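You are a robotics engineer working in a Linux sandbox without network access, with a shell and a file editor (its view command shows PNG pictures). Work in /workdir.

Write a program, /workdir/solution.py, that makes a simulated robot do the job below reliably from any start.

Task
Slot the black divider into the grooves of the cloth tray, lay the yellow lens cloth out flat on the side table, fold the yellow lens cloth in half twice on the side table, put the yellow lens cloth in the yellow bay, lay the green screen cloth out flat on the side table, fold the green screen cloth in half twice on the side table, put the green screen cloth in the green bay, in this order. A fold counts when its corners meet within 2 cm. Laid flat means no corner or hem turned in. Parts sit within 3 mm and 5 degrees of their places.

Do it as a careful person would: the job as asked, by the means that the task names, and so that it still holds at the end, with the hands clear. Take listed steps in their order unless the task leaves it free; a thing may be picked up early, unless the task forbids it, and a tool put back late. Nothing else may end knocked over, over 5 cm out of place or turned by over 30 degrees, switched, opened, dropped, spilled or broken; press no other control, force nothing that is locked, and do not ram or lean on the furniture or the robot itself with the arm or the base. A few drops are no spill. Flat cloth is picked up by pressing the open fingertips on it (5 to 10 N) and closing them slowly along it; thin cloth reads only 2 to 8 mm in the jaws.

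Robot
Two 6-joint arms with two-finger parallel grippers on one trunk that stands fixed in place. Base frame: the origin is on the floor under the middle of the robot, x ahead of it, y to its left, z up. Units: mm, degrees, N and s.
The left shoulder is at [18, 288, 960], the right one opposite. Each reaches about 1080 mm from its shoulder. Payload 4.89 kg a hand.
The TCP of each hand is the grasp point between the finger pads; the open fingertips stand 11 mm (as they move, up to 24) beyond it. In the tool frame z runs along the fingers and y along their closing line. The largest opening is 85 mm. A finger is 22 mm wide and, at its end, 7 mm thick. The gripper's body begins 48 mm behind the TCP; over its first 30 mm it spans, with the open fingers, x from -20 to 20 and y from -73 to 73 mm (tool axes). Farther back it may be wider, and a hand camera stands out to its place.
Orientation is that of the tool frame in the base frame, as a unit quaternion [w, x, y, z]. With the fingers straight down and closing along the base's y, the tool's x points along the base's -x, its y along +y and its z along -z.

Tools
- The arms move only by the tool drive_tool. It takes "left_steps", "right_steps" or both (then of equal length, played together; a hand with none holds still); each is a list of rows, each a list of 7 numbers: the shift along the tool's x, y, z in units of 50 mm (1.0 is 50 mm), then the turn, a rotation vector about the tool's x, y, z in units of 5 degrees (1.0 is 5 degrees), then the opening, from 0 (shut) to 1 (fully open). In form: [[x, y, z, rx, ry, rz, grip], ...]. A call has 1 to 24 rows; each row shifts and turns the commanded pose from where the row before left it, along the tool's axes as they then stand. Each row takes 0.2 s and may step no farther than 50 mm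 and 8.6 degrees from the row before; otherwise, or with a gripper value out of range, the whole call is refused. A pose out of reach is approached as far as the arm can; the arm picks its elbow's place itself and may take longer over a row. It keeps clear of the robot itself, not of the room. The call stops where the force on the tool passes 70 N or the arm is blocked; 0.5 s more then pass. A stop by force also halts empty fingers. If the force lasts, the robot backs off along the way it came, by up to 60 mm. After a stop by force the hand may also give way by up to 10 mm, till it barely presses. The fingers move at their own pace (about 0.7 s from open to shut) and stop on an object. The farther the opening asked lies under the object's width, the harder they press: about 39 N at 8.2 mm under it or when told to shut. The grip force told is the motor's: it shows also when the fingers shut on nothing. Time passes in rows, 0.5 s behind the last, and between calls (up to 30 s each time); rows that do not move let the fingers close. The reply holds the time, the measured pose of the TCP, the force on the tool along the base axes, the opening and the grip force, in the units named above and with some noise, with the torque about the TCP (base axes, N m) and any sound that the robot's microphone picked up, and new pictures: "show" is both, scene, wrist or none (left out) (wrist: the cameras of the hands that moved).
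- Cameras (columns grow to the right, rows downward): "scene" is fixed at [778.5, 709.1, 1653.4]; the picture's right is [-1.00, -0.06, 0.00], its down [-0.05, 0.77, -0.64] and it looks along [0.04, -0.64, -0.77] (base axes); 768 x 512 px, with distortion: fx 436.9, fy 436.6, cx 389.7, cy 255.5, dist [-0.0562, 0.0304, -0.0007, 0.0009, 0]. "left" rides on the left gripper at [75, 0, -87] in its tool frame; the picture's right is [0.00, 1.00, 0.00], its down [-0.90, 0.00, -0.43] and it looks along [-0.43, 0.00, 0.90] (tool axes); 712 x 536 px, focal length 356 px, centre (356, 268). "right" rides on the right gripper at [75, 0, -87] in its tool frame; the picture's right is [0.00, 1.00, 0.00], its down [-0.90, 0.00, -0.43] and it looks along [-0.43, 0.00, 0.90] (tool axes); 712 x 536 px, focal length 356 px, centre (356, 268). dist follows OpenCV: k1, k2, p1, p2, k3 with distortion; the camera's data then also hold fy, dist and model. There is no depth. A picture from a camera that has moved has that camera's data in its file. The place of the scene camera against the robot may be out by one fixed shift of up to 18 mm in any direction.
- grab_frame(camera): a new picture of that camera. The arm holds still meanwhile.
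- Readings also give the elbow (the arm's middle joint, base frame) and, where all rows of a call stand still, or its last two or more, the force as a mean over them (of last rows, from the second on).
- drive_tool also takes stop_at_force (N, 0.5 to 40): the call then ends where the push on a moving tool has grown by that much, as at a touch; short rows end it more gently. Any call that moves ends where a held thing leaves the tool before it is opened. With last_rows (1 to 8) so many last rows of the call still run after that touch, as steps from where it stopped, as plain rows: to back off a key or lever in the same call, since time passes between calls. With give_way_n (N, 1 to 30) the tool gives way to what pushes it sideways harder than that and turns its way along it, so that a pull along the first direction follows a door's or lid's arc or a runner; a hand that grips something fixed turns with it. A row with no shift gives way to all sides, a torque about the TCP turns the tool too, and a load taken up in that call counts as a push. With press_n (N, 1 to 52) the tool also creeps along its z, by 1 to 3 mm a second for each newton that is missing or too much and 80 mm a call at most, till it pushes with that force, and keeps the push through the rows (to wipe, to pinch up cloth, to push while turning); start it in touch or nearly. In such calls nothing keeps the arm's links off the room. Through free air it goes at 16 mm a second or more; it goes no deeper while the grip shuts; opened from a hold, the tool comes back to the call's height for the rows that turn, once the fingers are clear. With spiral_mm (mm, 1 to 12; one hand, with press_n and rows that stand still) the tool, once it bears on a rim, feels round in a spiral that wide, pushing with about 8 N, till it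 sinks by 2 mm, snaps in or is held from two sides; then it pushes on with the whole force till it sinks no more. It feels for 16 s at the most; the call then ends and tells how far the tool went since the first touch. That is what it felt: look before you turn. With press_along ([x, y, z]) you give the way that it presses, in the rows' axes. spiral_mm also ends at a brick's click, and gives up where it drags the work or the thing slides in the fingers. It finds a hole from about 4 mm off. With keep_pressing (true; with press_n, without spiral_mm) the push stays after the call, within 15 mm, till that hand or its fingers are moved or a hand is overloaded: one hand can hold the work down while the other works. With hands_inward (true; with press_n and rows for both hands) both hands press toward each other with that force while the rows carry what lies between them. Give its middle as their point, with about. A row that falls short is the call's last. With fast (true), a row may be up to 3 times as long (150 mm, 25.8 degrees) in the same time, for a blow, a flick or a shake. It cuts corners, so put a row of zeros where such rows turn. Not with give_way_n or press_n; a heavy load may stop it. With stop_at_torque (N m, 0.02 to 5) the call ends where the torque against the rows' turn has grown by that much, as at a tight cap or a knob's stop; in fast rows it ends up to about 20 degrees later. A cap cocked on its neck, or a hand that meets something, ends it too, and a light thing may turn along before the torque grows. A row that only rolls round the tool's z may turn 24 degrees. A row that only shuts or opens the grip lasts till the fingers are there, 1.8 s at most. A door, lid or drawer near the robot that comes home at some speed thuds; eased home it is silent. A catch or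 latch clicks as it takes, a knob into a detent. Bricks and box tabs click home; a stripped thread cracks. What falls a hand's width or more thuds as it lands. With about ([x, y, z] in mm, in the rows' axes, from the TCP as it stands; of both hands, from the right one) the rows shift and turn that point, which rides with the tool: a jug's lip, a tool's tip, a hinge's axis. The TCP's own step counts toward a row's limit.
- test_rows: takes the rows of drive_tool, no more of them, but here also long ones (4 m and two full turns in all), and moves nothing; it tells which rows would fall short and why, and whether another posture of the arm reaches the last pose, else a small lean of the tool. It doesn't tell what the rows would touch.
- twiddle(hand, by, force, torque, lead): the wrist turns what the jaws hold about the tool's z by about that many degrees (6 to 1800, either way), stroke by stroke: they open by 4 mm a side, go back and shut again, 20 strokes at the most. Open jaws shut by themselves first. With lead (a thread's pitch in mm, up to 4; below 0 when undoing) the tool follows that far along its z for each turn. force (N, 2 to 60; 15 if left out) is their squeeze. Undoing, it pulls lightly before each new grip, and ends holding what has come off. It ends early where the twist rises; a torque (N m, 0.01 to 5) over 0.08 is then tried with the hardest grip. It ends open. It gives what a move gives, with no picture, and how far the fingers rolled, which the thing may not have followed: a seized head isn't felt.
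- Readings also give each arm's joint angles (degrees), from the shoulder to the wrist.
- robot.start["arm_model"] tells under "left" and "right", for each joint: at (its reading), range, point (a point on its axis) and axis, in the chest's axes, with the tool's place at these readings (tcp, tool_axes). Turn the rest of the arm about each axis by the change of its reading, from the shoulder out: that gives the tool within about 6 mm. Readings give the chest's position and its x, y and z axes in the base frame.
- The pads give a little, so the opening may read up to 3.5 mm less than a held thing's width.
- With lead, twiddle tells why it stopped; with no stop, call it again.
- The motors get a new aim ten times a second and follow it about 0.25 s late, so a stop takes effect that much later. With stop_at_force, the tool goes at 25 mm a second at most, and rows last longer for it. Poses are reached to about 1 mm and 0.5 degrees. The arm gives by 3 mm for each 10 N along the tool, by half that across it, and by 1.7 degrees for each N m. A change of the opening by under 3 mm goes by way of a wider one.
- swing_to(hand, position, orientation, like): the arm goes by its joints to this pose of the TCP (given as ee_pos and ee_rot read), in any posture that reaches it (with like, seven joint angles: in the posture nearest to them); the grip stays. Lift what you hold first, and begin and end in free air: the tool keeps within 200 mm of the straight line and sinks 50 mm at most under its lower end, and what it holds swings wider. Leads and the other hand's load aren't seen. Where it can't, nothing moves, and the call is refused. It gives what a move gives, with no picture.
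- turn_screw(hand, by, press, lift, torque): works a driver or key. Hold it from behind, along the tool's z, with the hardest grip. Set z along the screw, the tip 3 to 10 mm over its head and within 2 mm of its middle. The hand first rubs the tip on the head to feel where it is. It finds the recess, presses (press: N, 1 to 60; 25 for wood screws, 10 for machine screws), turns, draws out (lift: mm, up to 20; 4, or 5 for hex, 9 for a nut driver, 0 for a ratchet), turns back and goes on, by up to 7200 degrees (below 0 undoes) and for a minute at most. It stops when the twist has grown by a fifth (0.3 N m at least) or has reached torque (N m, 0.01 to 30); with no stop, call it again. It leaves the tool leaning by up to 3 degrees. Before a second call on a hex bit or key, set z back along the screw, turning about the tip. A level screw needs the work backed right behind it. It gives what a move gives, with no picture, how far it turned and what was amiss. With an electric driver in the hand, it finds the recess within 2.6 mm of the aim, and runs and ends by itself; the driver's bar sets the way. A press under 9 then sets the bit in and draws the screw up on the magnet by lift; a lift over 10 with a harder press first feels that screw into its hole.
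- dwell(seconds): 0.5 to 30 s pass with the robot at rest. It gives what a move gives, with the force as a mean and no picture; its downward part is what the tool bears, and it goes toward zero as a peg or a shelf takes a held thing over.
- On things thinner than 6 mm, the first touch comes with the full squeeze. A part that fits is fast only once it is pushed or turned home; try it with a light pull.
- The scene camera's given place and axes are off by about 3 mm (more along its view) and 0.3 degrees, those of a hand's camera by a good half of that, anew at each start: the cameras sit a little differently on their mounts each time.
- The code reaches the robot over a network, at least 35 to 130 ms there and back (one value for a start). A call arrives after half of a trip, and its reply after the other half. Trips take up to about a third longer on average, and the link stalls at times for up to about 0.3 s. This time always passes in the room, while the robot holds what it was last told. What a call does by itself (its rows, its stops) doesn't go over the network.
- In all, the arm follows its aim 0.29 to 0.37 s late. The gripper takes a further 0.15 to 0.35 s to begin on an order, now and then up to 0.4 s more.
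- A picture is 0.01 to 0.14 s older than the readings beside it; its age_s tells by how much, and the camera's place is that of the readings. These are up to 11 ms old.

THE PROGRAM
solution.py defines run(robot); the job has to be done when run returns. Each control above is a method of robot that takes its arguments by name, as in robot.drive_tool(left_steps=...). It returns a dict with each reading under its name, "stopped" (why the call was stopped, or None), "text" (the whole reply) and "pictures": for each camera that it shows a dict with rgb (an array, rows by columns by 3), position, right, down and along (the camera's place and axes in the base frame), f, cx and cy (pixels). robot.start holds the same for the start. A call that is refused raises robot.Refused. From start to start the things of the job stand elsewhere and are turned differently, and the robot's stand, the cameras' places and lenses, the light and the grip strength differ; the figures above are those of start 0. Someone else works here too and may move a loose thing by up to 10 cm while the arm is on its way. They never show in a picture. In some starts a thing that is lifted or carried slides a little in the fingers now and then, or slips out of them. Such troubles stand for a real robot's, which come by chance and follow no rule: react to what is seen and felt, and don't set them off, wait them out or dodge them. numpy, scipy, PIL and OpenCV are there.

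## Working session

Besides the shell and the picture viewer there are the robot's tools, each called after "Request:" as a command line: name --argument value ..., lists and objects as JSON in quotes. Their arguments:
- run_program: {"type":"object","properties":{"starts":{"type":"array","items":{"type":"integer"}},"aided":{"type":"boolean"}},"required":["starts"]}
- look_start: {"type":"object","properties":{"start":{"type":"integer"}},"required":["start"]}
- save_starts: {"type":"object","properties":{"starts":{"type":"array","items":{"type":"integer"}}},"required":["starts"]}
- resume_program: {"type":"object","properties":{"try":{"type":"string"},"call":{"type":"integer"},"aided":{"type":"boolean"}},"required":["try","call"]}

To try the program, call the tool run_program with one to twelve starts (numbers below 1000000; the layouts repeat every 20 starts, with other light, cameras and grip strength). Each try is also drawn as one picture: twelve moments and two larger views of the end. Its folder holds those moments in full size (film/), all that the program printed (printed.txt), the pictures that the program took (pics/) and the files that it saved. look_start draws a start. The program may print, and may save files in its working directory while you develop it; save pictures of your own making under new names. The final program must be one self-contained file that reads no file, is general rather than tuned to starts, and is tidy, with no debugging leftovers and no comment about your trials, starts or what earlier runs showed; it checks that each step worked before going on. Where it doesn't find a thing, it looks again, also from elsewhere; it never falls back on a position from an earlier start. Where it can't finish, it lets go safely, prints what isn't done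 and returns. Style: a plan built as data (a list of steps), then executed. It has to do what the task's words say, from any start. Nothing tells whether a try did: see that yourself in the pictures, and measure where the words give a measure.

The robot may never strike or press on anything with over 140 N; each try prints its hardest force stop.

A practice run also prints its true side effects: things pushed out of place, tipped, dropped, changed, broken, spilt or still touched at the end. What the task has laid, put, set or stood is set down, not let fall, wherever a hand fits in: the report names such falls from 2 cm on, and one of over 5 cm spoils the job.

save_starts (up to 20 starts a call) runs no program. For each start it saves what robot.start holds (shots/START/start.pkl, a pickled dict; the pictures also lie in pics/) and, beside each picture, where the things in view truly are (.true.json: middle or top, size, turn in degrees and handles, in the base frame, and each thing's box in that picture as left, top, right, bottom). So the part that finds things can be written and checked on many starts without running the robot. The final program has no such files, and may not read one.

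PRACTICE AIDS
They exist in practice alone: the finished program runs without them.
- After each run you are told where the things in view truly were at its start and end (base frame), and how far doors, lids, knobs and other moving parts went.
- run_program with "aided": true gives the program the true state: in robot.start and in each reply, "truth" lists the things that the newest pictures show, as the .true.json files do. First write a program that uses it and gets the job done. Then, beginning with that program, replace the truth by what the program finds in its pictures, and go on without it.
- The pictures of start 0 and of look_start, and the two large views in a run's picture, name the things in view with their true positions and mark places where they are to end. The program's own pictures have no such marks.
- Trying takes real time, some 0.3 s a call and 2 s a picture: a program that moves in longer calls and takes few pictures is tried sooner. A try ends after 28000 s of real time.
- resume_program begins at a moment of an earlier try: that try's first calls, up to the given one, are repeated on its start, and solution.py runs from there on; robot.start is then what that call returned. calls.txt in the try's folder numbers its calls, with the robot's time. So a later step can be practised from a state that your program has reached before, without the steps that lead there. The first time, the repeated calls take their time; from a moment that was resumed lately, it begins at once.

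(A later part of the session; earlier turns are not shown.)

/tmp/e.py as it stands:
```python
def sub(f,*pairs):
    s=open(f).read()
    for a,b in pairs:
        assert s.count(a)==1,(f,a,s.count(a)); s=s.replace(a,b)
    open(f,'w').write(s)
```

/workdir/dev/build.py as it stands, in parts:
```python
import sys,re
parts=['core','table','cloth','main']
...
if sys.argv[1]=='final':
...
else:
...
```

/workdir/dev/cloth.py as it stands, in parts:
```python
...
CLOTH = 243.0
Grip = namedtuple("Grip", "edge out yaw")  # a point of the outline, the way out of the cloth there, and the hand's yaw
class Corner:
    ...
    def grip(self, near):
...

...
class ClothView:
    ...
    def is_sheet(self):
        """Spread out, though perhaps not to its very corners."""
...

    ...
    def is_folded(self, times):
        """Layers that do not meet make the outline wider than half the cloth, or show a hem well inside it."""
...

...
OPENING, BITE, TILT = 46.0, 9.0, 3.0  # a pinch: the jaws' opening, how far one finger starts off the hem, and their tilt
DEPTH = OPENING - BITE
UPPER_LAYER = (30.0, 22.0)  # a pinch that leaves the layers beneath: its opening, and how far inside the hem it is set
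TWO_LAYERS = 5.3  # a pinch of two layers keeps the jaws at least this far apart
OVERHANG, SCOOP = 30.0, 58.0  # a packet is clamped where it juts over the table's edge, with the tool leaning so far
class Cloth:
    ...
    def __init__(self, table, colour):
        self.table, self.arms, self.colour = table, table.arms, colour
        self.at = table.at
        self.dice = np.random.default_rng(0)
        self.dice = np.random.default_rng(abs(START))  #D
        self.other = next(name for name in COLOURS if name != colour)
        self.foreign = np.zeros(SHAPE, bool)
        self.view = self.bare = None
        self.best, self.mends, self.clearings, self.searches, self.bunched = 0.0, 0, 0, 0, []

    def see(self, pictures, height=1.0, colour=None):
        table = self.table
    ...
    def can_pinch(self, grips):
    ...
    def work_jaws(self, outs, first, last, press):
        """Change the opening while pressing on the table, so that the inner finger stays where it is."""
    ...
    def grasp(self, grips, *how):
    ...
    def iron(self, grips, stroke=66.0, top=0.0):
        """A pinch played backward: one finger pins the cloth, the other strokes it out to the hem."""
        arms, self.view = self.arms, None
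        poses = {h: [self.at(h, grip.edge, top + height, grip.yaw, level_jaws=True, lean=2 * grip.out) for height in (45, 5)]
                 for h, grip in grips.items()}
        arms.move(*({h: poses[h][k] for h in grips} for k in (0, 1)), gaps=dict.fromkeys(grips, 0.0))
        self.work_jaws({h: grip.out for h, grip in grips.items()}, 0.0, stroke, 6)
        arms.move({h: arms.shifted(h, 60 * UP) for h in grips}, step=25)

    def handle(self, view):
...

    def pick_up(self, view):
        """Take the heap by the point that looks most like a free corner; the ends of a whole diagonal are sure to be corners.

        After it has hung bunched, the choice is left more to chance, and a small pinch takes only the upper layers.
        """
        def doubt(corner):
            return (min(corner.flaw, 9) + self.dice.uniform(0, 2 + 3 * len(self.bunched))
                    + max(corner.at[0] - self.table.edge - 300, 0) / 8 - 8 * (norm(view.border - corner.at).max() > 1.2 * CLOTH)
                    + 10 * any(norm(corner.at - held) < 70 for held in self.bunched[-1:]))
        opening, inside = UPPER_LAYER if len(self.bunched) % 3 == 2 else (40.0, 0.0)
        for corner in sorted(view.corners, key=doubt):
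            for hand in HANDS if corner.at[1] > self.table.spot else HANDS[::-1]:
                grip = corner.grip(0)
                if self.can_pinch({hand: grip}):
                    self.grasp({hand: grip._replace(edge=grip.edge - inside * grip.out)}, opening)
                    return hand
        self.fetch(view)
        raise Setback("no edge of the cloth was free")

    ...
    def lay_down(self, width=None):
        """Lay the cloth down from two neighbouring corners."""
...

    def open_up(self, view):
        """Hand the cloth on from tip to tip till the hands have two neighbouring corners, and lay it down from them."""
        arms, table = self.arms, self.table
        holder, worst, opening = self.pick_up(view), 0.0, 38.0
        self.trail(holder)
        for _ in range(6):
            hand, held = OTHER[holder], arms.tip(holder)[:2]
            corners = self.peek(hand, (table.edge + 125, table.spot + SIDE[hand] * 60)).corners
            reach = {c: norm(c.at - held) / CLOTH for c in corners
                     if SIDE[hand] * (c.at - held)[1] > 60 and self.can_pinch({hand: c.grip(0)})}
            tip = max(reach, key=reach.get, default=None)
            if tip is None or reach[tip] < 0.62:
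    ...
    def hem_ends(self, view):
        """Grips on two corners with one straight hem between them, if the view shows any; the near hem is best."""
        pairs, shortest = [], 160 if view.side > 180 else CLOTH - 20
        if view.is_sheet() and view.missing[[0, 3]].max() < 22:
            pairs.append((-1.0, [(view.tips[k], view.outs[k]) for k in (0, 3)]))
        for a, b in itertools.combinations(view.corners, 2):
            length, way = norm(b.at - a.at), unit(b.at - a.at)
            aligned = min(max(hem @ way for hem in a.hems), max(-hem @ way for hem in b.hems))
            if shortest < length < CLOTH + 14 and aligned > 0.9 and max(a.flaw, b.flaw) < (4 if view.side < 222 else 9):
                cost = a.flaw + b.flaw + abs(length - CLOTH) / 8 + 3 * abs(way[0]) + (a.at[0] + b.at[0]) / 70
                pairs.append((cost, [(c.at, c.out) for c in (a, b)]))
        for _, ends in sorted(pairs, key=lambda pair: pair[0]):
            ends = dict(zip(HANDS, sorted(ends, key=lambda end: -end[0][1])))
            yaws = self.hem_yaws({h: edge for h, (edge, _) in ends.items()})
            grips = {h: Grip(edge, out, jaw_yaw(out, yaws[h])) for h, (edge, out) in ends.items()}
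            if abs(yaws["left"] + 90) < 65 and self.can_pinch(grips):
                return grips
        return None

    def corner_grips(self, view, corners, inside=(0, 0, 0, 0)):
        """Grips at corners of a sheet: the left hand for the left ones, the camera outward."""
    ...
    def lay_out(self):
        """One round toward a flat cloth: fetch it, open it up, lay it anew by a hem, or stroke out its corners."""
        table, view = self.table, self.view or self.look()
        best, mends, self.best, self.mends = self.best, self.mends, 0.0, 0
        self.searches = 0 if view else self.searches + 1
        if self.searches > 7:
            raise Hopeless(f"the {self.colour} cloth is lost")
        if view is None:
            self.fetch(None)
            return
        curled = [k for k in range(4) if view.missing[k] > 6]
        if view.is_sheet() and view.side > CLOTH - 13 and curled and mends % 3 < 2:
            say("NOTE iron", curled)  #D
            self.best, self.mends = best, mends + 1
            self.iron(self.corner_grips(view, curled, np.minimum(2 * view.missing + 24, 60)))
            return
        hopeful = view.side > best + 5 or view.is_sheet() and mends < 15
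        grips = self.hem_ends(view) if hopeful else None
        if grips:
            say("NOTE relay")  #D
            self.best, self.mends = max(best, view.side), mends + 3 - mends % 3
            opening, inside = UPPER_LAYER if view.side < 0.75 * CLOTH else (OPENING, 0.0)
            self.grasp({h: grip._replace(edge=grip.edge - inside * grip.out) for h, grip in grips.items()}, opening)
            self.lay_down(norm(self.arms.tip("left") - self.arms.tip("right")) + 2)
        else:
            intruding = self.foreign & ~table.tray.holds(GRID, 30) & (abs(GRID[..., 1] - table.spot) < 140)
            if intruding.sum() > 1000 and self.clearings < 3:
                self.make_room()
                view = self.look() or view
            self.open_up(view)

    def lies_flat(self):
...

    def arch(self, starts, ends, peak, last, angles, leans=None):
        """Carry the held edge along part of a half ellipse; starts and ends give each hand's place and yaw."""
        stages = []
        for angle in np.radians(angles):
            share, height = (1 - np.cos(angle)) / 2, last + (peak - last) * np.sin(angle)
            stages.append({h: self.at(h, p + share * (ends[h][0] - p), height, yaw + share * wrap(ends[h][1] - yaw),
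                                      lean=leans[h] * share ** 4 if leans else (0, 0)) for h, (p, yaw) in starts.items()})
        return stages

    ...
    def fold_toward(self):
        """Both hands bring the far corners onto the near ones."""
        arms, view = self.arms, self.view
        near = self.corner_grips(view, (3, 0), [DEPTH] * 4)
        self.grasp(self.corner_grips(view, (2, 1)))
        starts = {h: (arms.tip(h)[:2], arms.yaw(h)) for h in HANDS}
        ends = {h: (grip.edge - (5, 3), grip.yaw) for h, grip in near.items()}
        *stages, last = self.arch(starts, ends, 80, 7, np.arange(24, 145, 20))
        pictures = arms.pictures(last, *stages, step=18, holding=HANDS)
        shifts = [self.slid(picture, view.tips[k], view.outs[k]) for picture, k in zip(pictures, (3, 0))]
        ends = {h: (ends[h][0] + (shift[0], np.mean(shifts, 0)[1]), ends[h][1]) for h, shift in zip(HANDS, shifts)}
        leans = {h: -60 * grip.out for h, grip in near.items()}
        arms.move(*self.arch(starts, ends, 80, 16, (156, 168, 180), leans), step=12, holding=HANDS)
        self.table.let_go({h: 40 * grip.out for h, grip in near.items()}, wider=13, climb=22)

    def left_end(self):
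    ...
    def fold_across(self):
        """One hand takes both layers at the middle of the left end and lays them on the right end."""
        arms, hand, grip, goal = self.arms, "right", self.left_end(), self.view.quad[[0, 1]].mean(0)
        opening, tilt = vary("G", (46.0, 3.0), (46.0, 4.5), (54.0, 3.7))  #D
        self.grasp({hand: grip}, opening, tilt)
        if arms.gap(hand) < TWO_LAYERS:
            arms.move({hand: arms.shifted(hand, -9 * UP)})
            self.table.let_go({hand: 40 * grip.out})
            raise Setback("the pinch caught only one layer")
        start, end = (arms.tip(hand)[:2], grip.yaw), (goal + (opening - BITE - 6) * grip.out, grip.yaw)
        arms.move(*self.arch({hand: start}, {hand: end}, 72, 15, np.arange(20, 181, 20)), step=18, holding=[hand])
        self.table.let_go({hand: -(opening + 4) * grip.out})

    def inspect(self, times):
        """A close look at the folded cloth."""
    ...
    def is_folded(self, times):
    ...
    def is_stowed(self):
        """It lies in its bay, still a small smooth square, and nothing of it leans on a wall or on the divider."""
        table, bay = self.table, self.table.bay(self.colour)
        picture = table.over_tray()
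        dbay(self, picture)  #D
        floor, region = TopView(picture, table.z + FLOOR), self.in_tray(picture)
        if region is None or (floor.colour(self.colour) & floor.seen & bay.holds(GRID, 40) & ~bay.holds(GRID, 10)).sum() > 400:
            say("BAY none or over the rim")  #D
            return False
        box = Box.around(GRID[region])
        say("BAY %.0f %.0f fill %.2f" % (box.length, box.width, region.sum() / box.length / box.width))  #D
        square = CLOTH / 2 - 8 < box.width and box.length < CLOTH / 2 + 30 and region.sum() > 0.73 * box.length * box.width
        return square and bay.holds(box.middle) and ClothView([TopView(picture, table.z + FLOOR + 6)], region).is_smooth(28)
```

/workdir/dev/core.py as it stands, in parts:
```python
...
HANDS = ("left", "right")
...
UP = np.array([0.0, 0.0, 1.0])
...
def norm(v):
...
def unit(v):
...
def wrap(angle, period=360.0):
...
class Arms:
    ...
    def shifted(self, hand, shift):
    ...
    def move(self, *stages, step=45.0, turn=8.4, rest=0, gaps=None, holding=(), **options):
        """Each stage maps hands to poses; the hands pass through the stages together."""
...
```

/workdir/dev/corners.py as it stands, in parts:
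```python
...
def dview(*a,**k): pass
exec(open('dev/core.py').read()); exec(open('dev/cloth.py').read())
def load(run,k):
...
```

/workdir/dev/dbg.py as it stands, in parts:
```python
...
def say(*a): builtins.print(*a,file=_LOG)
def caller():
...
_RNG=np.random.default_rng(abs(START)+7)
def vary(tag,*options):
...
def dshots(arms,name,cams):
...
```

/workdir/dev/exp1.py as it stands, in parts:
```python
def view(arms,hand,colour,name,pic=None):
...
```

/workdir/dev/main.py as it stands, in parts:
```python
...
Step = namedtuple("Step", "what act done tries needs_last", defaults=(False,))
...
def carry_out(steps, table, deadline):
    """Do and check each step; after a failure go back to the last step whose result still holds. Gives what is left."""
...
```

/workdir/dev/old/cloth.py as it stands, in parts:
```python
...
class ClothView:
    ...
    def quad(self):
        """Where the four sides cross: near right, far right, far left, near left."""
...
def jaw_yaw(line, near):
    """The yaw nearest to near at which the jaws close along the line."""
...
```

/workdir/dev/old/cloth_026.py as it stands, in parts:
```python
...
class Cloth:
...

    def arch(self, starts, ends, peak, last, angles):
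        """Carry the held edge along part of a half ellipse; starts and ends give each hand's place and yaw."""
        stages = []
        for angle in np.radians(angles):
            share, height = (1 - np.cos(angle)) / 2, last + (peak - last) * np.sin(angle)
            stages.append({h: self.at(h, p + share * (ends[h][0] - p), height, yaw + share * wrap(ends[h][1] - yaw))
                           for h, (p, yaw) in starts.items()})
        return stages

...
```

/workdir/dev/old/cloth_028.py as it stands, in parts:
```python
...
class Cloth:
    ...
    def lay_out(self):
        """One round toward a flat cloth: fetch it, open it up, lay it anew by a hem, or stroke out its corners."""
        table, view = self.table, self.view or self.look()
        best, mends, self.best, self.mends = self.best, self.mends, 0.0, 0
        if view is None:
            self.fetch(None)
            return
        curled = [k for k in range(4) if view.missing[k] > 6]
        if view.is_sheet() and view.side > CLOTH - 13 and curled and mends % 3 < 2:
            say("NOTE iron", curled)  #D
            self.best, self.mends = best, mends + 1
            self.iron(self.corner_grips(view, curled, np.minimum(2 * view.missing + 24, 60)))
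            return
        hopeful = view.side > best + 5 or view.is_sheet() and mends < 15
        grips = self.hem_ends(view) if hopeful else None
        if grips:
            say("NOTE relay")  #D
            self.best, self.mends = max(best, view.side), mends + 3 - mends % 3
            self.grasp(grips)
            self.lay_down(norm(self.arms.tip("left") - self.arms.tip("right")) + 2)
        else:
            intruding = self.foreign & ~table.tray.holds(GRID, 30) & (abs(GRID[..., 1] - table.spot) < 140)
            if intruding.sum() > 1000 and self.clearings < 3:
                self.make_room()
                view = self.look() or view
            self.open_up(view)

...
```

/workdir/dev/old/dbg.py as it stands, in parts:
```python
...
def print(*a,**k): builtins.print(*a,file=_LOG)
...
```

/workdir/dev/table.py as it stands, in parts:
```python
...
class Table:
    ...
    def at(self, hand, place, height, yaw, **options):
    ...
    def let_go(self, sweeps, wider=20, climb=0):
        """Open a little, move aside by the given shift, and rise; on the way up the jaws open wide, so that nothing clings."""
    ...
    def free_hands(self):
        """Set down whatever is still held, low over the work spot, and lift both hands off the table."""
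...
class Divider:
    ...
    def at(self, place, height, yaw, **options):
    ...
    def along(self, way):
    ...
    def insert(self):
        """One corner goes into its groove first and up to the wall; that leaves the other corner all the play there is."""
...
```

View /tmp/h26.png

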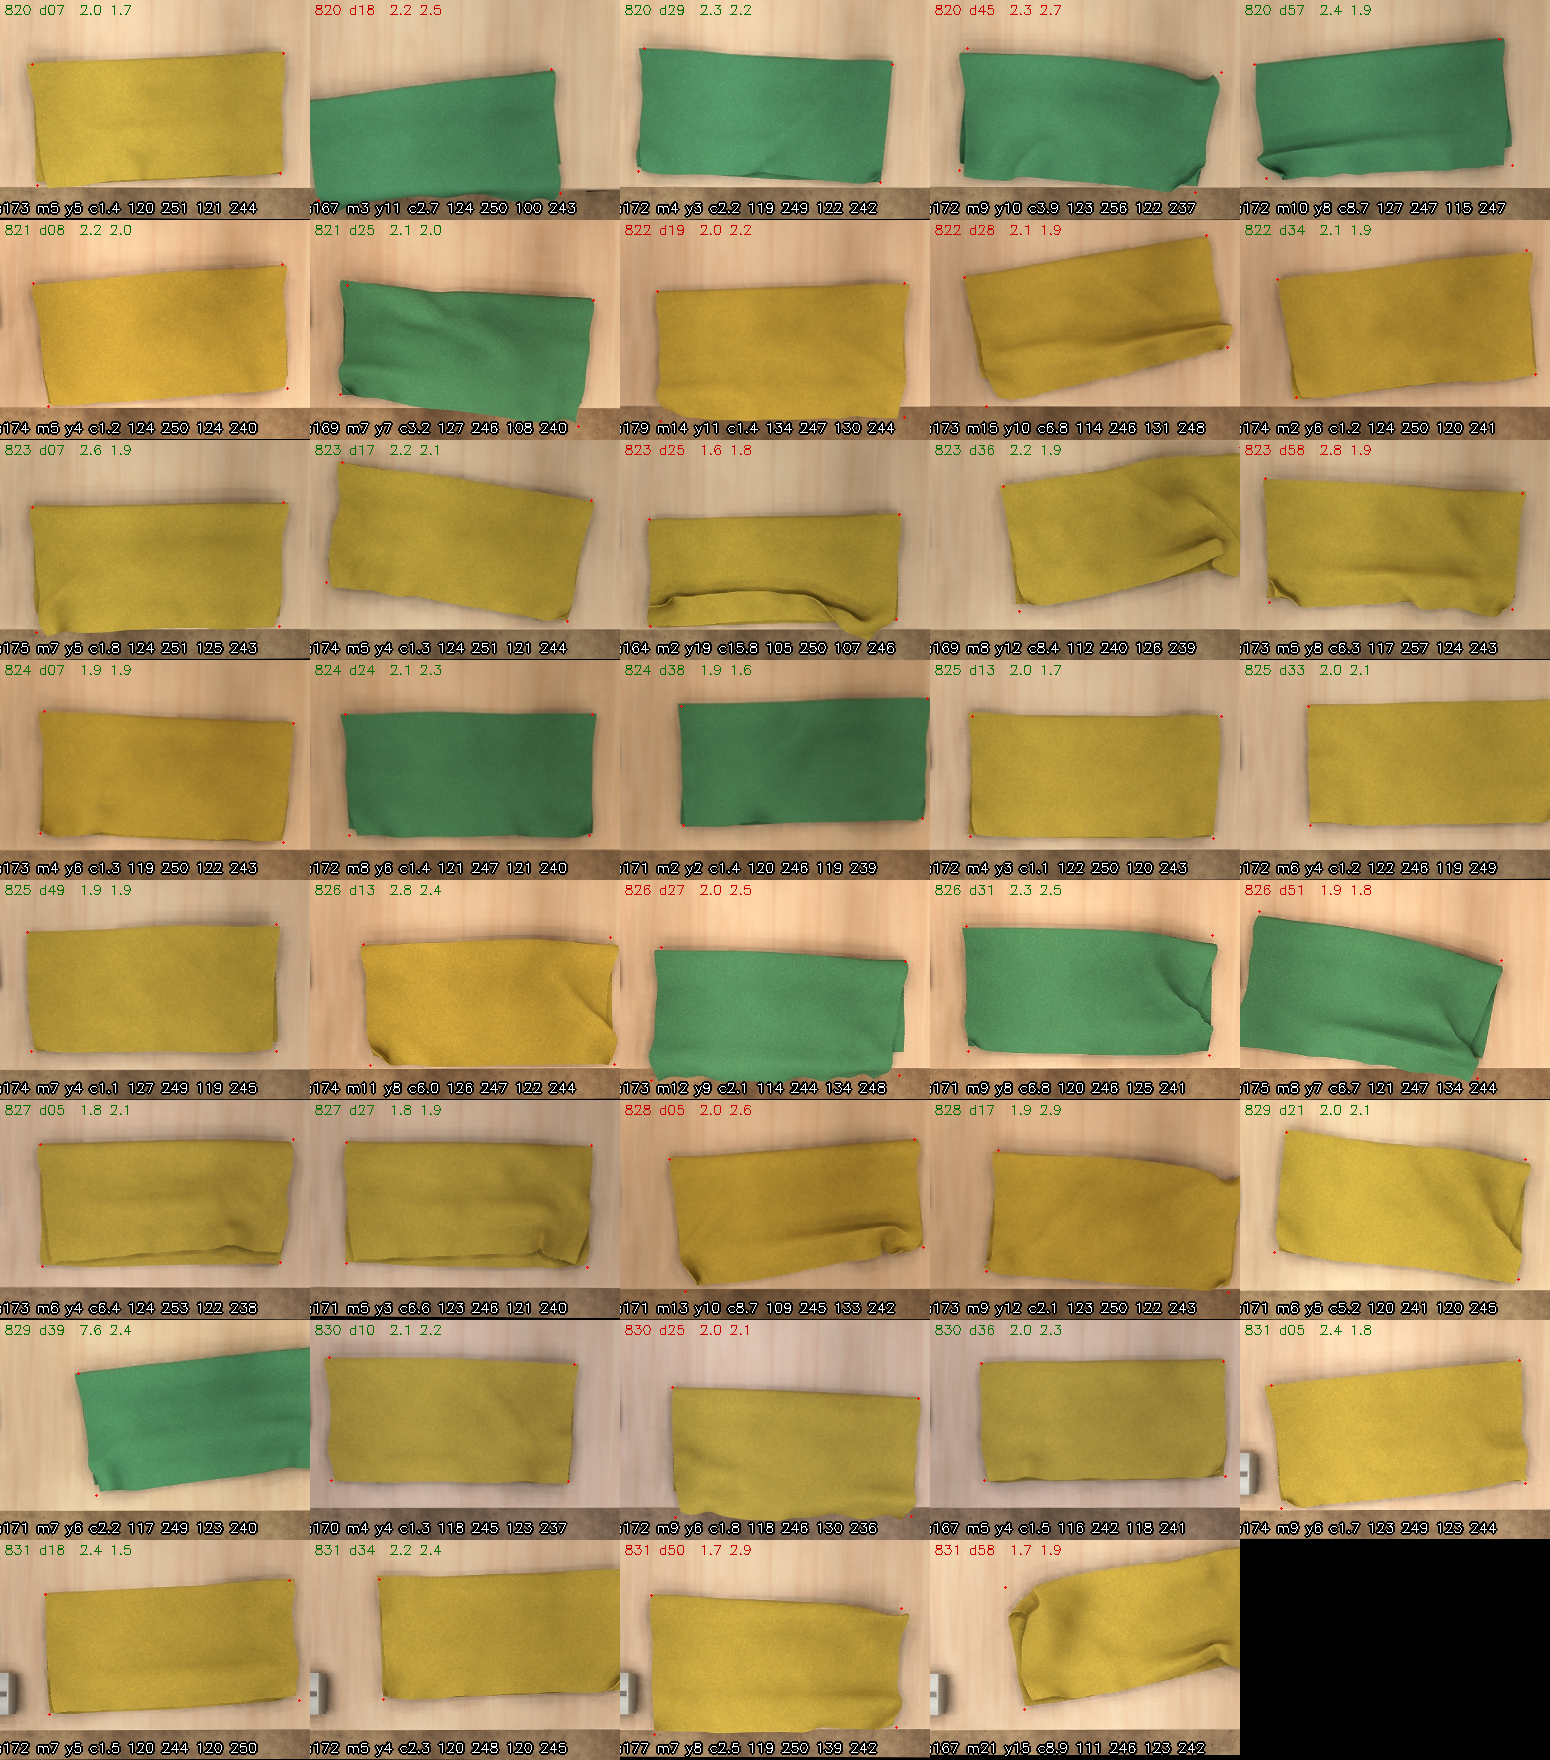

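```bash
cd /workdir; cat > dev/sl.py <<'E'
import glob,re,sys,numpy as np
R=[]
for d in sorted(sum([glob.glob('/workdir/runs/%s_*'%b) for b in sys.argv[1:]],[])):
    L=open(d+'/log.txt').read().split('\n')
    for i,l in enumerate(L):
        if l.startswith('PINCH fold_toward'):
            seg=L[i:i+20]; v=[x for x in seg if ' half side' in x]
            if not v: continue
            prev=[x for x in L[:i] if ' look side' in x][-1]
            s=eval(re.search(r'sides (\[.*?\])',v[0]).group(1)); m=lambda x:np.array(eval(re.search(r'mid (\[.*?\])',x).group(1)))
            dm=m(v[0])-m(prev); cr=float(re.search(r'crease [\d.]+ ([\d.]+)',v[0]).group(1))
            sl=[[float(a) for a in re.findall(r'-?[\d.]+',x)] for x in seg if x.startswith('  slid')]
            pc=re.search(r'crease ([\d.]+ [\d.]+)',prev).group(1)
            bad=max(s[0],s[2])>126 or min(s[0],s[2])<113
            R.append((dm[0],'%s %s slid %s %s dm %s c%.0f prev %s x%.0f %s'%(d[-3:],v[0].split()[1],sl,s,dm,cr,pc,m(prev)[0],'BAD' if bad else '')))
for t,x in sorted(R): print(x)
E
python dev/sl.py 026; echo; python dev/sl.py 029
```

```text
820 d18 slid [[-4.9, -1.1], [-3.9, -1.8]] [124, 250, 100, 243] dm [-94.  35.] c3 prev 0.8 1.0 x752 BAD
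826 d51 slid [[-5.4, 2.1], [-0.2, -3.1]] [121, 247, 134, 244] dm [-87.  19.] c7 prev 0.9 1.2 x767 BAD
830 d25 slid [[-3.9, 2.2], [-3.0, -0.8]] [118, 246, 130, 236] dm [-82. -11.] c2 prev 0.6 0.8 x748 BAD
831 d50 slid [[4.6, 9.6], [-2.3, 5.5]] [119, 250, 139, 242] dm [-80.   3.] c2 prev 0.7 1.0 x755 BAD
823 d25 slid [[-2.8, 1.6], [-1.7, 1.0]] [105, 250, 107, 246] dm [-77.   9.] c16 prev 0.8 1.1 x745 BAD
826 d27 slid [[-0.3, 1.2], [-2.2, -5.2]] [114, 244, 134, 248] dm [-77.  11.] c2 prev 0.8 1.2 x741 BAD
820 d57 slid [[-7.3, -2.6], [0.4, -1.0]] [127, 247, 115, 247] dm [-76.   7.] c9 prev 0.8 1.0 x765 BAD
828 d05 slid [[-3.8, 3.6], [2.7, 1.7]] [109, 245, 133, 242] dm [-76.   8.] c9 prev 0.7 1.0 x768 BAD
822 d19 slid [[-0.4, -5.5], [0.3, -3.0]] [134, 247, 130, 244] dm [-75.   0.] c1 prev 0.8 1.2 x743 BAD
822 d28 slid [[-9.1, -4.5], [9.1, 1.5]] [114, 246, 131, 248] dm [-73.  -5.] c7 prev 0.6 0.9 x777 BAD
821 d25 slid [[-1.3, 0.9], [-4.4, 0.7]] [127, 246, 108, 240] dm [-72.   0.] c3 prev 0.8 1.0 x742 BAD
823 d07 slid [[0.4, 1.2], [0.7, 2.6]] [124, 251, 125, 243] dm [-71.   3.] c2 prev 0.8 1.0 x745 
820 d45 slid [[-1.1, -4.0], [-13.2, 1.5]] [123, 256, 122, 237] dm [-70.   4.] c4 prev 1.0 1.7 x749 
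825 d33 slid [[-0.9, 4.2], [-10.7, 1.7]] [122, 246, 119, 249] dm [-70.  -5.] c1 prev 0.6 0.9 x767 
825 d49 slid [[-14.4, 6.7], [-1.0, 4.1]] [127, 249, 119, 245] dm [-68.   3.] c1 prev 0.6 0.8 x759 BAD
826 d13 slid [[-1.0, 1.8], [-1.9, -2.3]] [126, 247, 122, 244] dm [-68. -12.] c6 prev 0.7 1.0 x746 
829 d21 slid [[2.4, 4.3], [-1.3, -2.6]] [120, 241, 120, 245] dm [-67.  -7.] c5 prev 0.7 1.1 x761 
829 d39 slid [[1.9, 2.6], [-2.0, -4.2]] [117, 249, 123, 240] dm [-67. -11.] c2 prev 0.9 1.2 x769 
828 d17 slid [[6.7, 1.4], [-6.4, 0.7]] [123, 250, 122, 243] dm [-66.   1.] c2 prev 0.7 1.1 x745 
823 d58 slid [[-2.2, -0.2], [-3.6, 1.0]] [117, 257, 124, 243] dm [-65.  -2.] c6 prev 0.7 1.0 x760 
821 d08 slid [[-5.6, 1.9], [2.0, -1.1]] [124, 250, 124, 240] dm [-64.  -4.] c1 prev 0.8 2.0 x749 
825 d13 slid [[-8.2, 4.6], [-3.6, 0.3]] [122, 250, 120, 243] dm [-64.   1.] c1 prev 0.6 0.8 x748 
831 d58 slid [[-3.1, -0.7], [-5.8, 1.2]] [111, 246, 123, 242] dm [-64. -14.] c9 prev 0.7 1.1 x777 BAD
822 d34 slid [[-11.9, -3.3], [0.0, -1.1]] [124, 250, 120, 241] dm [-63.  -2.] c1 prev 0.6 0.8 x757 
826 d31 slid [[-2.8, 4.1], [-1.3, -2.1]] [120, 246, 125, 241] dm [-63.   2.] c7 prev 0.8 1.1 x751 
831 d18 slid [[-2.6, 1.9], [-4.4, 1.9]] [120, 244, 120, 250] dm [-63.  -5.] c2 prev 0.7 1.0 x756 
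831 d34 slid [[-0.9, 1.9], [-9.7, 0.2]] [120, 248, 120, 245] dm [-63.  -5.] c2 prev 0.8 1.2 x769 
820 d07 slid [[-12.6, -1.4], [-2.4, 2.4]] [120, 251, 121, 244] dm [-62.   5.] c1 prev 0.7 1.0 x743 
831 d05 slid [[-5.5, 3.3], [-2.4, -1.8]] [123, 249, 123, 244] dm [-62.   0.] c2 prev 0.7 1.0 x749 
823 d17 slid [[-2.8, 1.5], [-2.3, 2.1]] [124, 251, 121, 244] dm [-61.  11.] c1 prev 0.8 1.2 x760 
823 d36 slid [[-5.1, 2.4], [-1.5, 0.3]] [112, 240, 126, 239] dm [-61.  -7.] c8 prev 1.5 3.4 x774 BAD
824 d07 slid [[0.8, 2.8], [-1.8, 0.1]] [119, 250, 122, 243] dm [-61.  -1.] c1 prev 0.7 1.0 x744 
827 d05 slid [[-1.0, 5.4], [-3.0, -0.5]] [124, 253, 122, 238] dm [-61.   1.] c6 prev 0.7 1.2 x758 
830 d10 slid [[-2.9, 1.2], [0.7, -6.1]] [118, 245, 123, 237] dm [-61.   0.] c1 prev 0.6 0.9 x761 
830 d36 slid [[-2.2, 3.3], [-3.1, -1.3]] [116, 242, 118, 241] dm [-61.  -2.] c2 prev 0.7 0.9 x761 
827 d27 slid [[0.7, 6.2], [1.3, -0.1]] [123, 246, 121, 240] dm [-60.   3.] c7 prev 0.7 1.1 x756 
820 d29 slid [[-6.3, -2.2], [-2.2, -0.5]] [119, 249, 122, 242] dm [-59.   9.] c2 prev 0.8 1.2 x743 
824 d24 slid [[2.0, 1.3], [2.6, -1.9]] [121, 247, 121, 240] dm [-59.  -2.] c1 prev 0.8 1.1 x745 
824 d38 slid [[-1.7, 5.4], [2.8, 1.2]] [120, 246, 119, 239] dm [-59.   4.] c1 prev 0.8 1.2 x757 

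850 d05 slid [[-2.7, -4.7], [3.3, -5.5]] [133, 249, 131, 235] dm [-79.  -5.] c3 prev 0.7 1.0 x744 BAD
850 d41 slid [[-5.4, 1.3], [-3.2, 2.4]] [126, 246, 121, 238] dm [-79.  16.] c2 prev 0.9 1.4 x744 
844 d41 slid [[9.1, -4.8], [-27.8, -6.6]] [116, 246, 123, 237] dm [-77. -18.] c2 prev 0.9 1.5 x766 
851 d47 slid [[-4.3, 8.5], [-4.2, 4.6]] [122, 245, 129, 240] dm [-77.   3.] c7 prev 1.1 8.6 x753 BAD
846 d56 slid [[-7.2, -0.1], [-1.4, -0.5]] [99, 243, 128, 241] dm [-76.   2.] c12 prev 0.6 1.0 x745 BAD
846 d34 slid [[-6.0, -1.2], [-3.9, 1.8]] [115, 245, 126, 236] dm [-75.  -8.] c2 prev 0.5 0.8 x751 
848 d40 slid [[2.0, -5.2], [-9.9, -5.5]] [113, 245, 133, 244] dm [-75.  -2.] c3 prev 0.7 1.1 x737 BAD
852 d32 slid [[1.3, 2.6], [-8.3, 3.9]] [123, 247, 128, 239] dm [-75.   6.] c4 prev 0.9 1.3 x776 BAD
844 d65 slid [[8.7, -3.8], [-28.8, -5.2]] [117, 246, 117, 239] dm [-74. -14.] c10 prev 1.0 1.6 x741 
853 d27 slid [[-4.9, 1.8], [2.8, -1.5]] [90, 250, 89, 245] dm [-74.  -4.] c8 prev 0.7 1.1 x772 BAD
849 d07 slid [[1.7, 1.3], [-7.9, -2.9]] [117, 248, 126, 244] dm [-73.  -2.] c4 prev 0.7 1.0 x765 
853 d13 slid [[-1.1, 2.2], [-2.8, -3.0]] [121, 246, 125, 236] dm [-73.   0.] c3 prev 0.6 0.9 x741 
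851 d37 slid [[1.7, 6.7], [0.4, 4.9]] [126, 243, 118, 243] dm [-72.   1.] c3 prev 0.8 1.0 x749 
850 d63 slid [[-3.2, 0.5], [-7.7, -0.2]] [120, 248, 106, 240] dm [-71.  -5.] c9 prev 1.0 1.4 x763 BAD
854 d05 slid [[-3.7, 2.8], [6.0, 1.2]] [92, 250, 94, 243] dm [-70.  11.] c14 prev 1.0 1.7 x773 BAD
851 d55 slid [[3.5, 3.0], [-13.2, 3.8]] [126, 248, 124, 244] dm [-69.  -6.] c1 prev 0.8 1.1 x753 
853 d64 slid [[-5.2, -0.1], [0.6, -3.2]] [123, 244, 120, 237] dm [-69.   2.] c2 prev 0.7 1.0 x754 
855 d10 slid [[-7.3, 0.5], [2.7, 2.9]] [121, 250, 129, 240] dm [-69.   1.] c5 prev 1.0 2.5 x745 BAD
848 d06 slid [[4.9, -3.2], [-10.1, -5.3]] [124, 250, 125, 243] dm [-68.  -7.] c3 prev 0.7 1.0 x738 
855 d27 slid [[2.3, 0.4], [-15.0, 2.7]] [119, 250, 128, 249] dm [-68.  -7.] c7 prev 1.0 1.9 x766 BAD
851 d22 slid [[-1.2, 1.9], [-0.7, 1.8]] [111, 234, 125, 248] dm [-67.  -4.] c9 prev 0.8 1.2 x746 BAD
853 d46 slid [[-1.6, 4.1], [-3.0, -3.3]] [128, 243, 107, 241] dm [-66.  -3.] c7 prev 0.7 1.0 x743 BAD
846 d13 slid [[-5.2, 2.6], [-5.0, -0.9]] [120, 245, 121, 242] dm [-64.   0.] c1 prev 0.5 0.8 x756 
847 d49 slid [[-0.3, -0.4], [-3.9, 0.3]] [103, 234, 122, 241] dm [-64.  -4.] c12 prev 0.9 1.3 x758 BAD
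849 d57 slid [[-5.4, 3.1], [-4.9, 7.8]] [125, 249, 117, 241] dm [-64.   7.] c2 prev 0.7 1.0 x751 
852 d42 slid [[-2.1, -0.4], [-10.3, 0.5]] [116, 245, 121, 234] dm [-64.  -2.] c4 prev 0.9 1.3 x746 
853 d33 slid [[-4.1, 4.7], [1.6, -3.1]] [122, 246, 122, 241] dm [-64.   4.] c4 prev 0.7 1.0 x764 
855 d43 slid [[-3.6, -1.0], [-1.4, 3.8]] [124, 248, 123, 244] dm [-64.   1.] c11 prev 0.8 1.3 x740 
844 d53 slid [[-0.1, -4.7], [2.0, -5.4]] [118, 241, 125, 236] dm [-63.  -6.] c4 prev 0.8 1.2 x756 
848 d26 slid [[-3.1, -2.1], [-0.2, -3.0]] [121, 243, 124, 242] dm [-63.  -5.] c9 prev 0.7 1.0 x758 
847 d06 slid [[-9.1, 1.1], [3.8, -1.3]] [121, 249, 121, 241] dm [-62.   0.] c7 prev 0.7 1.0 x750 
847 d19 slid [[-4.4, -2.9], [-2.6, -0.6]] [120, 247, 125, 246] dm [-62.  -1.] c8 prev 0.9 1.7 x750 
847 d56 slid [[-1.9, 0.3], [-6.9, 1.9]] [118, 244, 120, 243] dm [-62.  -2.] c3 prev 0.8 1.1 x764 
848 d46 slid [[11.7, -4.2], [-5.3, -6.9]] [104, 243, 105, 240] dm [-62. -13.] c10 prev 0.8 1.6 x768 BAD
852 d64 slid [[-1.2, 0.8], [-2.5, 1.0]] [117, 247, 123, 240] dm [-62.   0.] c9 prev 0.9 1.2 x742 
844 d26 slid [[6.0, -4.6], [-9.0, -4.5]] [122, 248, 121, 239] dm [-61.  -5.] c2 prev 0.9 1.4 x741 
854 d18 slid [[-7.0, -2.3], [3.9, -0.6]] [125, 245, 117, 241] dm [-61.   7.] c1 prev 0.9 1.8 x748 
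846 d44 slid [[-6.4, -5.9], [2.0, 1.5]] [107, 246, 130, 235] dm [-60.  -9.] c10 prev 0.6 0.8 x774 BAD
849 d15 slid [[-6.8, 2.1], [0.7, -1.1]] [120, 247, 122, 241] dm [-60.   2.] c9 prev 0.7 0.9 x740 
849 d44 slid [[-3.8, 2.5], [-5.2, 1.7]] [121, 247, 119, 238] dm [-60.   5.] c2 prev 0.8 1.1 x757 
852 d14 slid [[-2.5, -0.6], [-3.0, -0.5]] [118, 244, 120, 242] dm [-60.   3.] c6 prev 0.9 1.2 x765 
850 d21 slid [[-1.8, -1.5], [2.1, -1.3]] [121, 243, 120, 239] dm [-59.  -7.] c9 prev 0.7 0.9 x741 
854 d69 slid [[-4.9, 1.3], [2.8, -0.3]] [123, 254, 123, 240] dm [-59.  -3.] c6 prev 1.1 2.6 x784 
848 d58 slid [[4.5, -3.5], [1.2, -2.6]] [122, 242, 123, 243] dm [-58.  -5.] c2 prev 0.7 0.9 x743 
844 d10 slid [[4.2, -3.5], [2.6, -6.3]] [117, 243, 120, 240] dm [-56.  -3.] c1 prev 0.7 1.0 x743 
```

```bash
cd /workdir; wc -l dev/x1*.py dev/exp*.py dev/x27d.py; grep -n "vary\|VAR" dev/x1*.py dev/old/*.py | cut -c1-220 | head -40; ls dev/old; sed -n 1,200p dev/x18.py | cut -c1-220
```

```text
   14 dev/x13.py
    1 dev/x14.py
   70 dev/x15.py
   57 dev/x16.py
   11 dev/x17.py
   36 dev/x18.py
   69 dev/exp1.py
  133 dev/exp2.py
   96 dev/exp3.py
   36 dev/exp4.py
   54 dev/exp5.py
   27 dev/exp6.py
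   19 dev/x27d.py
  623 total
dev/x16.py:6:    say('VARY S'+kind)
dev/x16.py:12:        middle=view.quad.mean(0); yaw=jaw_yaw(way,45); G=vary('g',0.0,10.0)
dev/x16.py:28:    G=vary('g',6.0,6.0,0.0)
dev/old/cloth_018.py:229:        if vary("T", 0, 1):  #D
dev/old/cloth_018.py:279:        low, sweep = vary("R", (1, 50), (6, 50), (10, 0))  #D
dev/old/cloth_018.py:308:                yaws = {h: SIDE[h] * 80 for h in HANDS} if diagonal and vary("D", 1, 1, 0) else self.level_yaws()
dev/old/cloth_018.py:412:        low, sweep = vary("F", (7, 50), (12, 45), (8, 0))  #D
dev/old/cloth_018.py:427:        self.table.let_go({hand: -vary("G", 50, 50, 0) * out})
dev/old/cloth_028.py:422:        lean, sweep, climb = vary("F", (45, 36, 36), (45, 42, 0), (60, 40, 22))  #D
dev/old/cloth_028.py:437:        lean, sweep, climb = vary("G", (45, 36, 36), (45, 46, 0))  #D
cloth.py
cloth_017.py
cloth_018.py
cloth_026.py
cloth_028.py
core.py
dbg.py
table_017.py
table_018.py
table_026.py
table_028.py
LIMIT=200
def dplan(job,table):
    div=job[1].act.__self__
    def test():
        arms,hand=table.arms,'right'; table.measure_tray(); div.take(); n=START
        F=lambda:arms.now['right_force']
        while time.time()-_T0<330:
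            n+=1; v='GLR'[n%3]; sign=1 if n%2 else -1
            table.sight_tray(holding=[hand]); pose=partial(div.by_corner,div.offset()); e=_RNG.uniform(-1,1); out=[]
            depth=lambda:table.height(hand)-div.reach
            dev=lambda p:(arms.measured(hand)[0]-p[0])[:2]@table.tray.way
            if v=='G':
                arms.move({hand:pose(77,RIM+30,4.5,e)},{hand:pose(77,RIM+8,4.5,e)},step=30); arms.move({hand:pose(77,RIM+2,4.5,e)},step=3)
                p=pose(77,RIM-9,4.5,e); arms.move({hand:p},step=1.2,give_way_n=1); d=dev(p); out+=['A %.1f %.1f'%(d,depth()),F()]; e+=d
                arms.move({hand:pose(82.5,RIM-9,4.5,e)},step=2); out+=[F()]
                p=pose(82,RIM-12,0,e); arms.move({hand:p},step=1.2,turn=0.4,give_way_n=1); d=dev(p); e+=d; out+=['B %.1f %.1f'%(d,depth()),F()]
            elif v=='L':
                arms.move({hand:pose(79.7,RIM+30,0,e)},{hand:pose(79.7,RIM+8,0,e)},step=30); arms.move({hand:pose(79.7,RIM+2,0,e)},step=3)
                p=pose(79.7,RIM-12,0,e); arms.move({hand:p},step=1.2,give_way_n=1); d=dev(p); out+=['A %.1f %.1f'%(d,depth()),F()]; e+=d
            else:
                arms.move({hand:pose(77,RIM+30,4.5,e)},{hand:pose(77,RIM+8,4.5,e)},step=30)
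                for k in (0,1.2,-1.2,2.4,-2.4):
                    arms.move({hand:pose(77,RIM+2,4.5,e+k)},step=3)
                    r=arms.move({hand:pose(77,RIM-9,4.5,e+k)},step=1.2,stop_at_force=2.5); out+=['A%.0f %.1f'%(k,depth()),F()]
                    if not r['stopped']: break
                e+=k
                for k in (0,1,-1,2,-2):
                    arms.move({hand:pose(82.5,RIM-9,4.5,e+k)},step=2,turn=1.5)
                    r=arms.move({hand:pose(82,RIM-10,0,e+k)},step=1.2,turn=0.4,stop_at_force=2.5); out+=['B%.0f %.1f'%(k,depth()),F()]
                    if not r['stopped']: break
            arms.touch(hand,arms.shifted(hand,(FLOOR-3-depth())*UP),force=5); out+=['first %.1f'%depth()]
            arms.fingers({hand:[0.0]*5},press_n=8); ok=depth()<FLOOR+4
            say('TRY',v,'OK' if ok else 'BAD','%.1f'%depth(),*out)
            arms.move({hand:arms.shifted(hand,65*UP)},step=20,holding=[hand])
            if not ok: div.level()
    return [job[0],Step('t',test,lambda:True,1)]
```

```bash
cd /workdir; cp dev/cloth.py dev/old/cloth_029.py; cp dev/table.py dev/old/table_029.py; cat /tmp/e.py; cat > /tmp/p.py <<'E'
import sys; sys.path.insert(0,'/tmp')
from e import sub
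sub('dev/cloth.py',
('''UPPER_LAYER = (30.0, 22.0)  # a pinch that leaves the layers beneath: its opening, and how far inside the hem it is set
''',''),
('''        self.best, self.mends, self.clearings, self.searches, self.bunched = 0.0, 0, 0, 0, []
''','''        self.best, self.mends, self.clearings, self.searches, self.bunched = 0.0, 0, 0, 0, []
        self.folds = self.rounds = 0
'''),
('''        self.work_jaws({h: grip.out for h, grip in grips.items()}, 0.0, stroke, 6)
        arms.move({h: arms.shifted(h, 60 * UP) for h in grips}, step=25)
''','''        self.set_down({h: grip.out for h, grip in grips.items()}, stroke)

    def set_down(self, outs, stroke, sweep=0.0):
        """Open the jaws on the table; the inner finger pins the cloth, so that nothing is dragged along."""
        arms = self.arms
        self.work_jaws(outs, 0.0, stroke, 6)
        if caller().startswith("fold") or sys._getframe(1).f_code.co_name.startswith("fold"): dshots(arms, "open", list(outs))  #D
        path = ((0, 9), (sweep, 9), (sweep, 60)) if sweep else ((0, 60),)
        arms.move(*({h: arms.shifted(h, [*(aside * out), rise]) for h, out in outs.items()} for aside, rise in path), step=20)
'''),
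('''    def pick_up(self, view):
''','''    def pick_up(self, view, folds):
'''),
('''                    + 10 * any(norm(corner.at - held) < 70 for held in self.bunched[-1:]))
        opening, inside = UPPER_LAYER if len(self.bunched) % 3 == 2 else (40.0, 0.0)
''','''                    + 10 * any(norm(corner.at - held) < 70 for held in self.bunched[-1:]) + folds * norm(corner.at - view.quad[0]))
        tilt = vary("Q", -1.5, -4.0) if folds == 2 else vary("H", 0.0, -1.5) if folds else vary("P", 3.0, 0.0) if self.rounds else TILT
        self.rounds += 1
'''),
('''self.grasp({hand: grip._replace(edge=grip.edge - inside * grip.out)}, opening)
                    return hand''','''self.grasp({hand: grip}, 40.0, tilt)
                    return hand'''),
('''    def open_up(self, view):''','''    def open_up(self, view, folds):'''),
('''self.pick_up(view), 0.0''','''self.pick_up(view, folds), 0.0'''),
('''if abs(yaws["left"] + 90) < 65 and self.can_pinch(grips):''','''if abs(yaws["left"] + 90) < 65 and max(abs(grip.yaw) for grip in grips.values()) < 152 and self.can_pinch(grips):'''),
('''        best, mends, self.best, self.mends = self.best, self.mends, 0.0, 0
''','''        best, mends, folds, self.best, self.mends, self.folds = self.best, self.mends, self.folds, 0.0, 0, 0
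'''),
('''        hopeful = view.side > best + 5 or view.is_sheet() and mends < 15
''','''        near = self.corner_grips(view, (0, 3), view.missing)
        if folds == 1 and self.can_pinch(near):
            say("NOTE undo")  #D
            self.grasp(near, 40.0, vary("U", 0.0, -1.5, 1.2))
            self.lay_down()
            return
        hopeful = 0.75 * CLOTH < view.side > best + 5 or view.is_sheet() and mends < 15
'''),
('''            opening, inside = UPPER_LAYER if view.side < 0.75 * CLOTH else (OPENING, 0.0)
            self.grasp({h: grip._replace(edge=grip.edge - inside * grip.out) for h, grip in grips.items()}, opening)
''','''            self.grasp(grips)
'''),
('''            self.open_up(view)
''','''            self.open_up(view, folds)
'''),
('''        near = self.corner_grips(view, (3, 0), [DEPTH] * 4)
        self.grasp(self.corner_grips(view, (2, 1)))
''','''        opening, sweep = vary("F", (46.0, 0), (46.0, 45), (36.0, 0), (36.0, 35))  #D
        near = self.corner_grips(view, (3, 0), [opening - BITE] * 4)
        self.grasp(self.corner_grips(view, (2, 1)), opening)
        self.folds, self.rounds = 1, 0
'''),
('''grip.edge - (5, 3)''','''grip.edge - (3, 0)'''),
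('''        leans = {h: -60 * grip.out for h, grip in near.items()}
        arms.move(*self.arch(starts, ends, 80, 16, (156, 168, 180), leans), step=12, holding=HANDS)
        self.table.let_go({h: 40 * grip.out for h, grip in near.items()}, wider=13, climb=22)
''','''        arms.move(*self.arch(starts, ends, 80, 9, (162, 180)), step=12, holding=HANDS)
        self.set_down({h: grip.out for h, grip in near.items()}, opening + 6, sweep)
'''),
('''        opening, tilt = vary("G", (46.0, 3.0), (46.0, 4.5), (54.0, 3.7))  #D
''','''        opening, tilt, sweep = 46.0, vary("G", 4.5, 6.0, 7.5), vary("S", 0, 45)  #D
'''),
('''            self.table.let_go({hand: 40 * grip.out})
''','''            self.set_down({hand: grip.out}, opening)
'''),
('''(goal + (opening - BITE - 6) * grip.out, grip.yaw)
        arms.move(*self.arch({hand: start}, {hand: end}, 72, 15, np.arange(20, 181, 20)), step=18, holding=[hand])
        self.table.let_go({hand: -(opening + 4) * grip.out})
''','''(goal + (opening - BITE - 6) * grip.out, grip.yaw)
        self.folds = 2
        arms.move(*self.arch({hand: start}, {hand: end}, 72, 14, np.arange(20, 181, 20)), step=18, holding=[hand])
        self.set_down({hand: -grip.out}, opening + 6, sweep)
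'''),
('''box.length < CLOTH / 2 + 30''','''box.length < CLOTH / 2 + 35'''),
('''def arch(self, starts, ends, peak, last, angles, leans=None):''','''def arch(self, starts, ends, peak, last, angles):'''),
('''            stages.append({h: self.at(h, p + share * (ends[h][0] - p), height, yaw + share * wrap(ends[h][1] - yaw),
                                      lean=leans[h] * share ** 4 if leans else (0, 0)) for h, (p, yaw) in starts.items()})
''','''            stages.append({h: self.at(h, p + share * (ends[h][0] - p), height, yaw + share * wrap(ends[h][1] - yaw))
                           for h, (p, yaw) in starts.items()})
'''),
)
E
python /tmp/p.py
cat > dev/x30.py <<'E'
LIMIT=3300
def dplan(job,table):
    cloth=job[3].act.__self__
    def iron_half():
        v=cloth.view
        if v is not None and 150<v.side<185:
            say('NOTE iron half'); cloth.iron(cloth.corner_grips(v,(0,3),[52]*4),64.0,3)
    def iron_quarter():
        v=cloth.view
        if v is not None and 105<v.side<140:
            q=v.quad; out=unit(q[0]+q[1]-q[2]-q[3])
            say('NOTE iron quarter'); cloth.iron({'right':Grip(q[[0,1]].mean(0)-52*out,out,jaw_yaw(out,0))},64.0,7)
    def cycle():
        while time.time()-_T0<LIMIT:
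            if carry_out([Step("lay the yellow cloth out flat",cloth.lay_out,cloth.lies_flat,70)],table,1e5): return
            def folds():
                say("STEP fold the yellow cloth in half 0 clk %.0f"%table.arms.now['clock'])
                cloth.fold_toward(); ok=cloth.is_folded(1); say('RES half',ok)
                if not ok or _RNG.random()<0.3:
                    iron_half(); ok=cloth.is_folded(1); say('RES half ironed',ok)
                if ok and _RNG.random()<0.6:
                    for k in range(3):
                        say("STEP fold the yellow cloth in half again %d clk %.0f"%(k,table.arms.now['clock']))
                        try: cloth.fold_across()
                        except Setback as e:
                            say('SETBACK',e); table.free_hands(); ok=cloth.is_folded(1); say('RES half after thin',ok)
                            if ok: continue
                            break
                        ok=cloth.is_folded(2); say('RES quarter',ok)
                        if not ok or _RNG.random()<0.3:
                            iron_quarter(); say('RES quarter ironed',cloth.is_folded(2))
                        break
                cloth.view=None
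            carry_out([Step('folds',folds,lambda:True,1)],table,1e9)
    return job[:3]+[Step('cycle',cycle,lambda:True,1)]
E
python dev/build.py dev dev/x30.py; python dev/lint.py; cat dev/f1.py; timeout 550 python dev/f1.py 2>&1 | tail -15
```

```text
def sub(f,*pairs):
    s=open(f).read()
    for a,b in pairs:
        assert s.count(a)==1,(f,a,s.count(a)); s=s.replace(a,b)
    open(f,'w').write(s)
1638 lines
unused ['DEPTH', 'traceback', 'dtruth']
longest line 258
exec(open('/workdir/dev/fake.py').read())
def tr(f,*a):
    try: return f(*a)
    except Setback as e: print('SB',f.__name__,e)
for colour in ('yellow','green'):
    r,t,c=world(); v=c.see(show(r,'016_start701/v15_quarter.pkl'),7); c.peek=lambda *a:v; c.colour=colour
    tr(c.push_to_edge,v)
    tr(c.take_packet,np.array([580.,-190]),toward(45)); tr(c.lay_in_bay)
    d=pickle.load(open(W+'runs/018_start725/v15_bay.pkl','rb')); r.pics=dict(left=d['before'],right=d['before']); t.tray=Box(*d['tray'])
    c.view=v; tr(c.stow); r.pics=dict(left=d['after'],right=d['after']); print(c.bare,tr(c.is_stowed),tr(c.find_in_tray)); tr(c.fetch,None)
r,t,c=world(); show(r,'016_start701/v10_look.pkl'); v=c.look()
for k in range(3): tr(c.open_up,v)
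print(c.lies_flat()); c.fold_toward(); show(r,'016_start701/v13_half.pkl'); print(c.is_folded(1)); tr(c.fold_across); Cloth.fold_across.__globals__["TWO_LAYERS"]=0; tr(c.fold_across) if c.inspect(1) else 0
show(r,'016_start701/v15_quarter.pkl'); print(c.is_folded(2))
show(r,'016_start701/v23_look.pkl'); c.colour,c.other='green','yellow'; c.look(); tr(c.lay_out); print(c.handle(c.look())); tr(c.make_room); t.withdraw(); print(t.hands_clear())
#113 t3 clk 112.3 R[2] [820, -430, 929] e0 F[-0.6, -0.3, 0.9] g85.0 || 
SB find_in_tray the green cloth is not in view
32.0 False None
#114 t3 clk 113.4 R[2] [820, -430, 929] e0 F[-0.6, -0.3, 0.9] g85.0 || 
SB fetch the green cloth is not in view
#115 t3 clk 2.7 L[10] [752, 55, 1074] e0 F[-0.4, 0.0, 0.8] g85.0 R[10] [752, -165, 1074] e0 F[-0.6, -0.3, 0.9] g85.0 || 
  view d11 look side 240 sides [232, 245, 243, 241] miss [5.2, 4.4, 2.8, 3.3] stray 5.8 crease 0.9 1.7 mid [773.0, -62.0] flaws [0.0, np.float64(0.2), np.float64(0.5), np.float64(1.2)]
Traceback (most recent call last):
  File "/workdir/dev/f1.py", line 12, in <module>
    for k in range(3): tr(c.open_up,v)
                       ~~^^^^^^^^^^^^^
  File "/workdir/dev/f1.py", line 3, in tr
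    try: return f(*a)
                ~^^^^
TypeError: Cloth.open_up() missing 1 required positional argument: 'folds'
```

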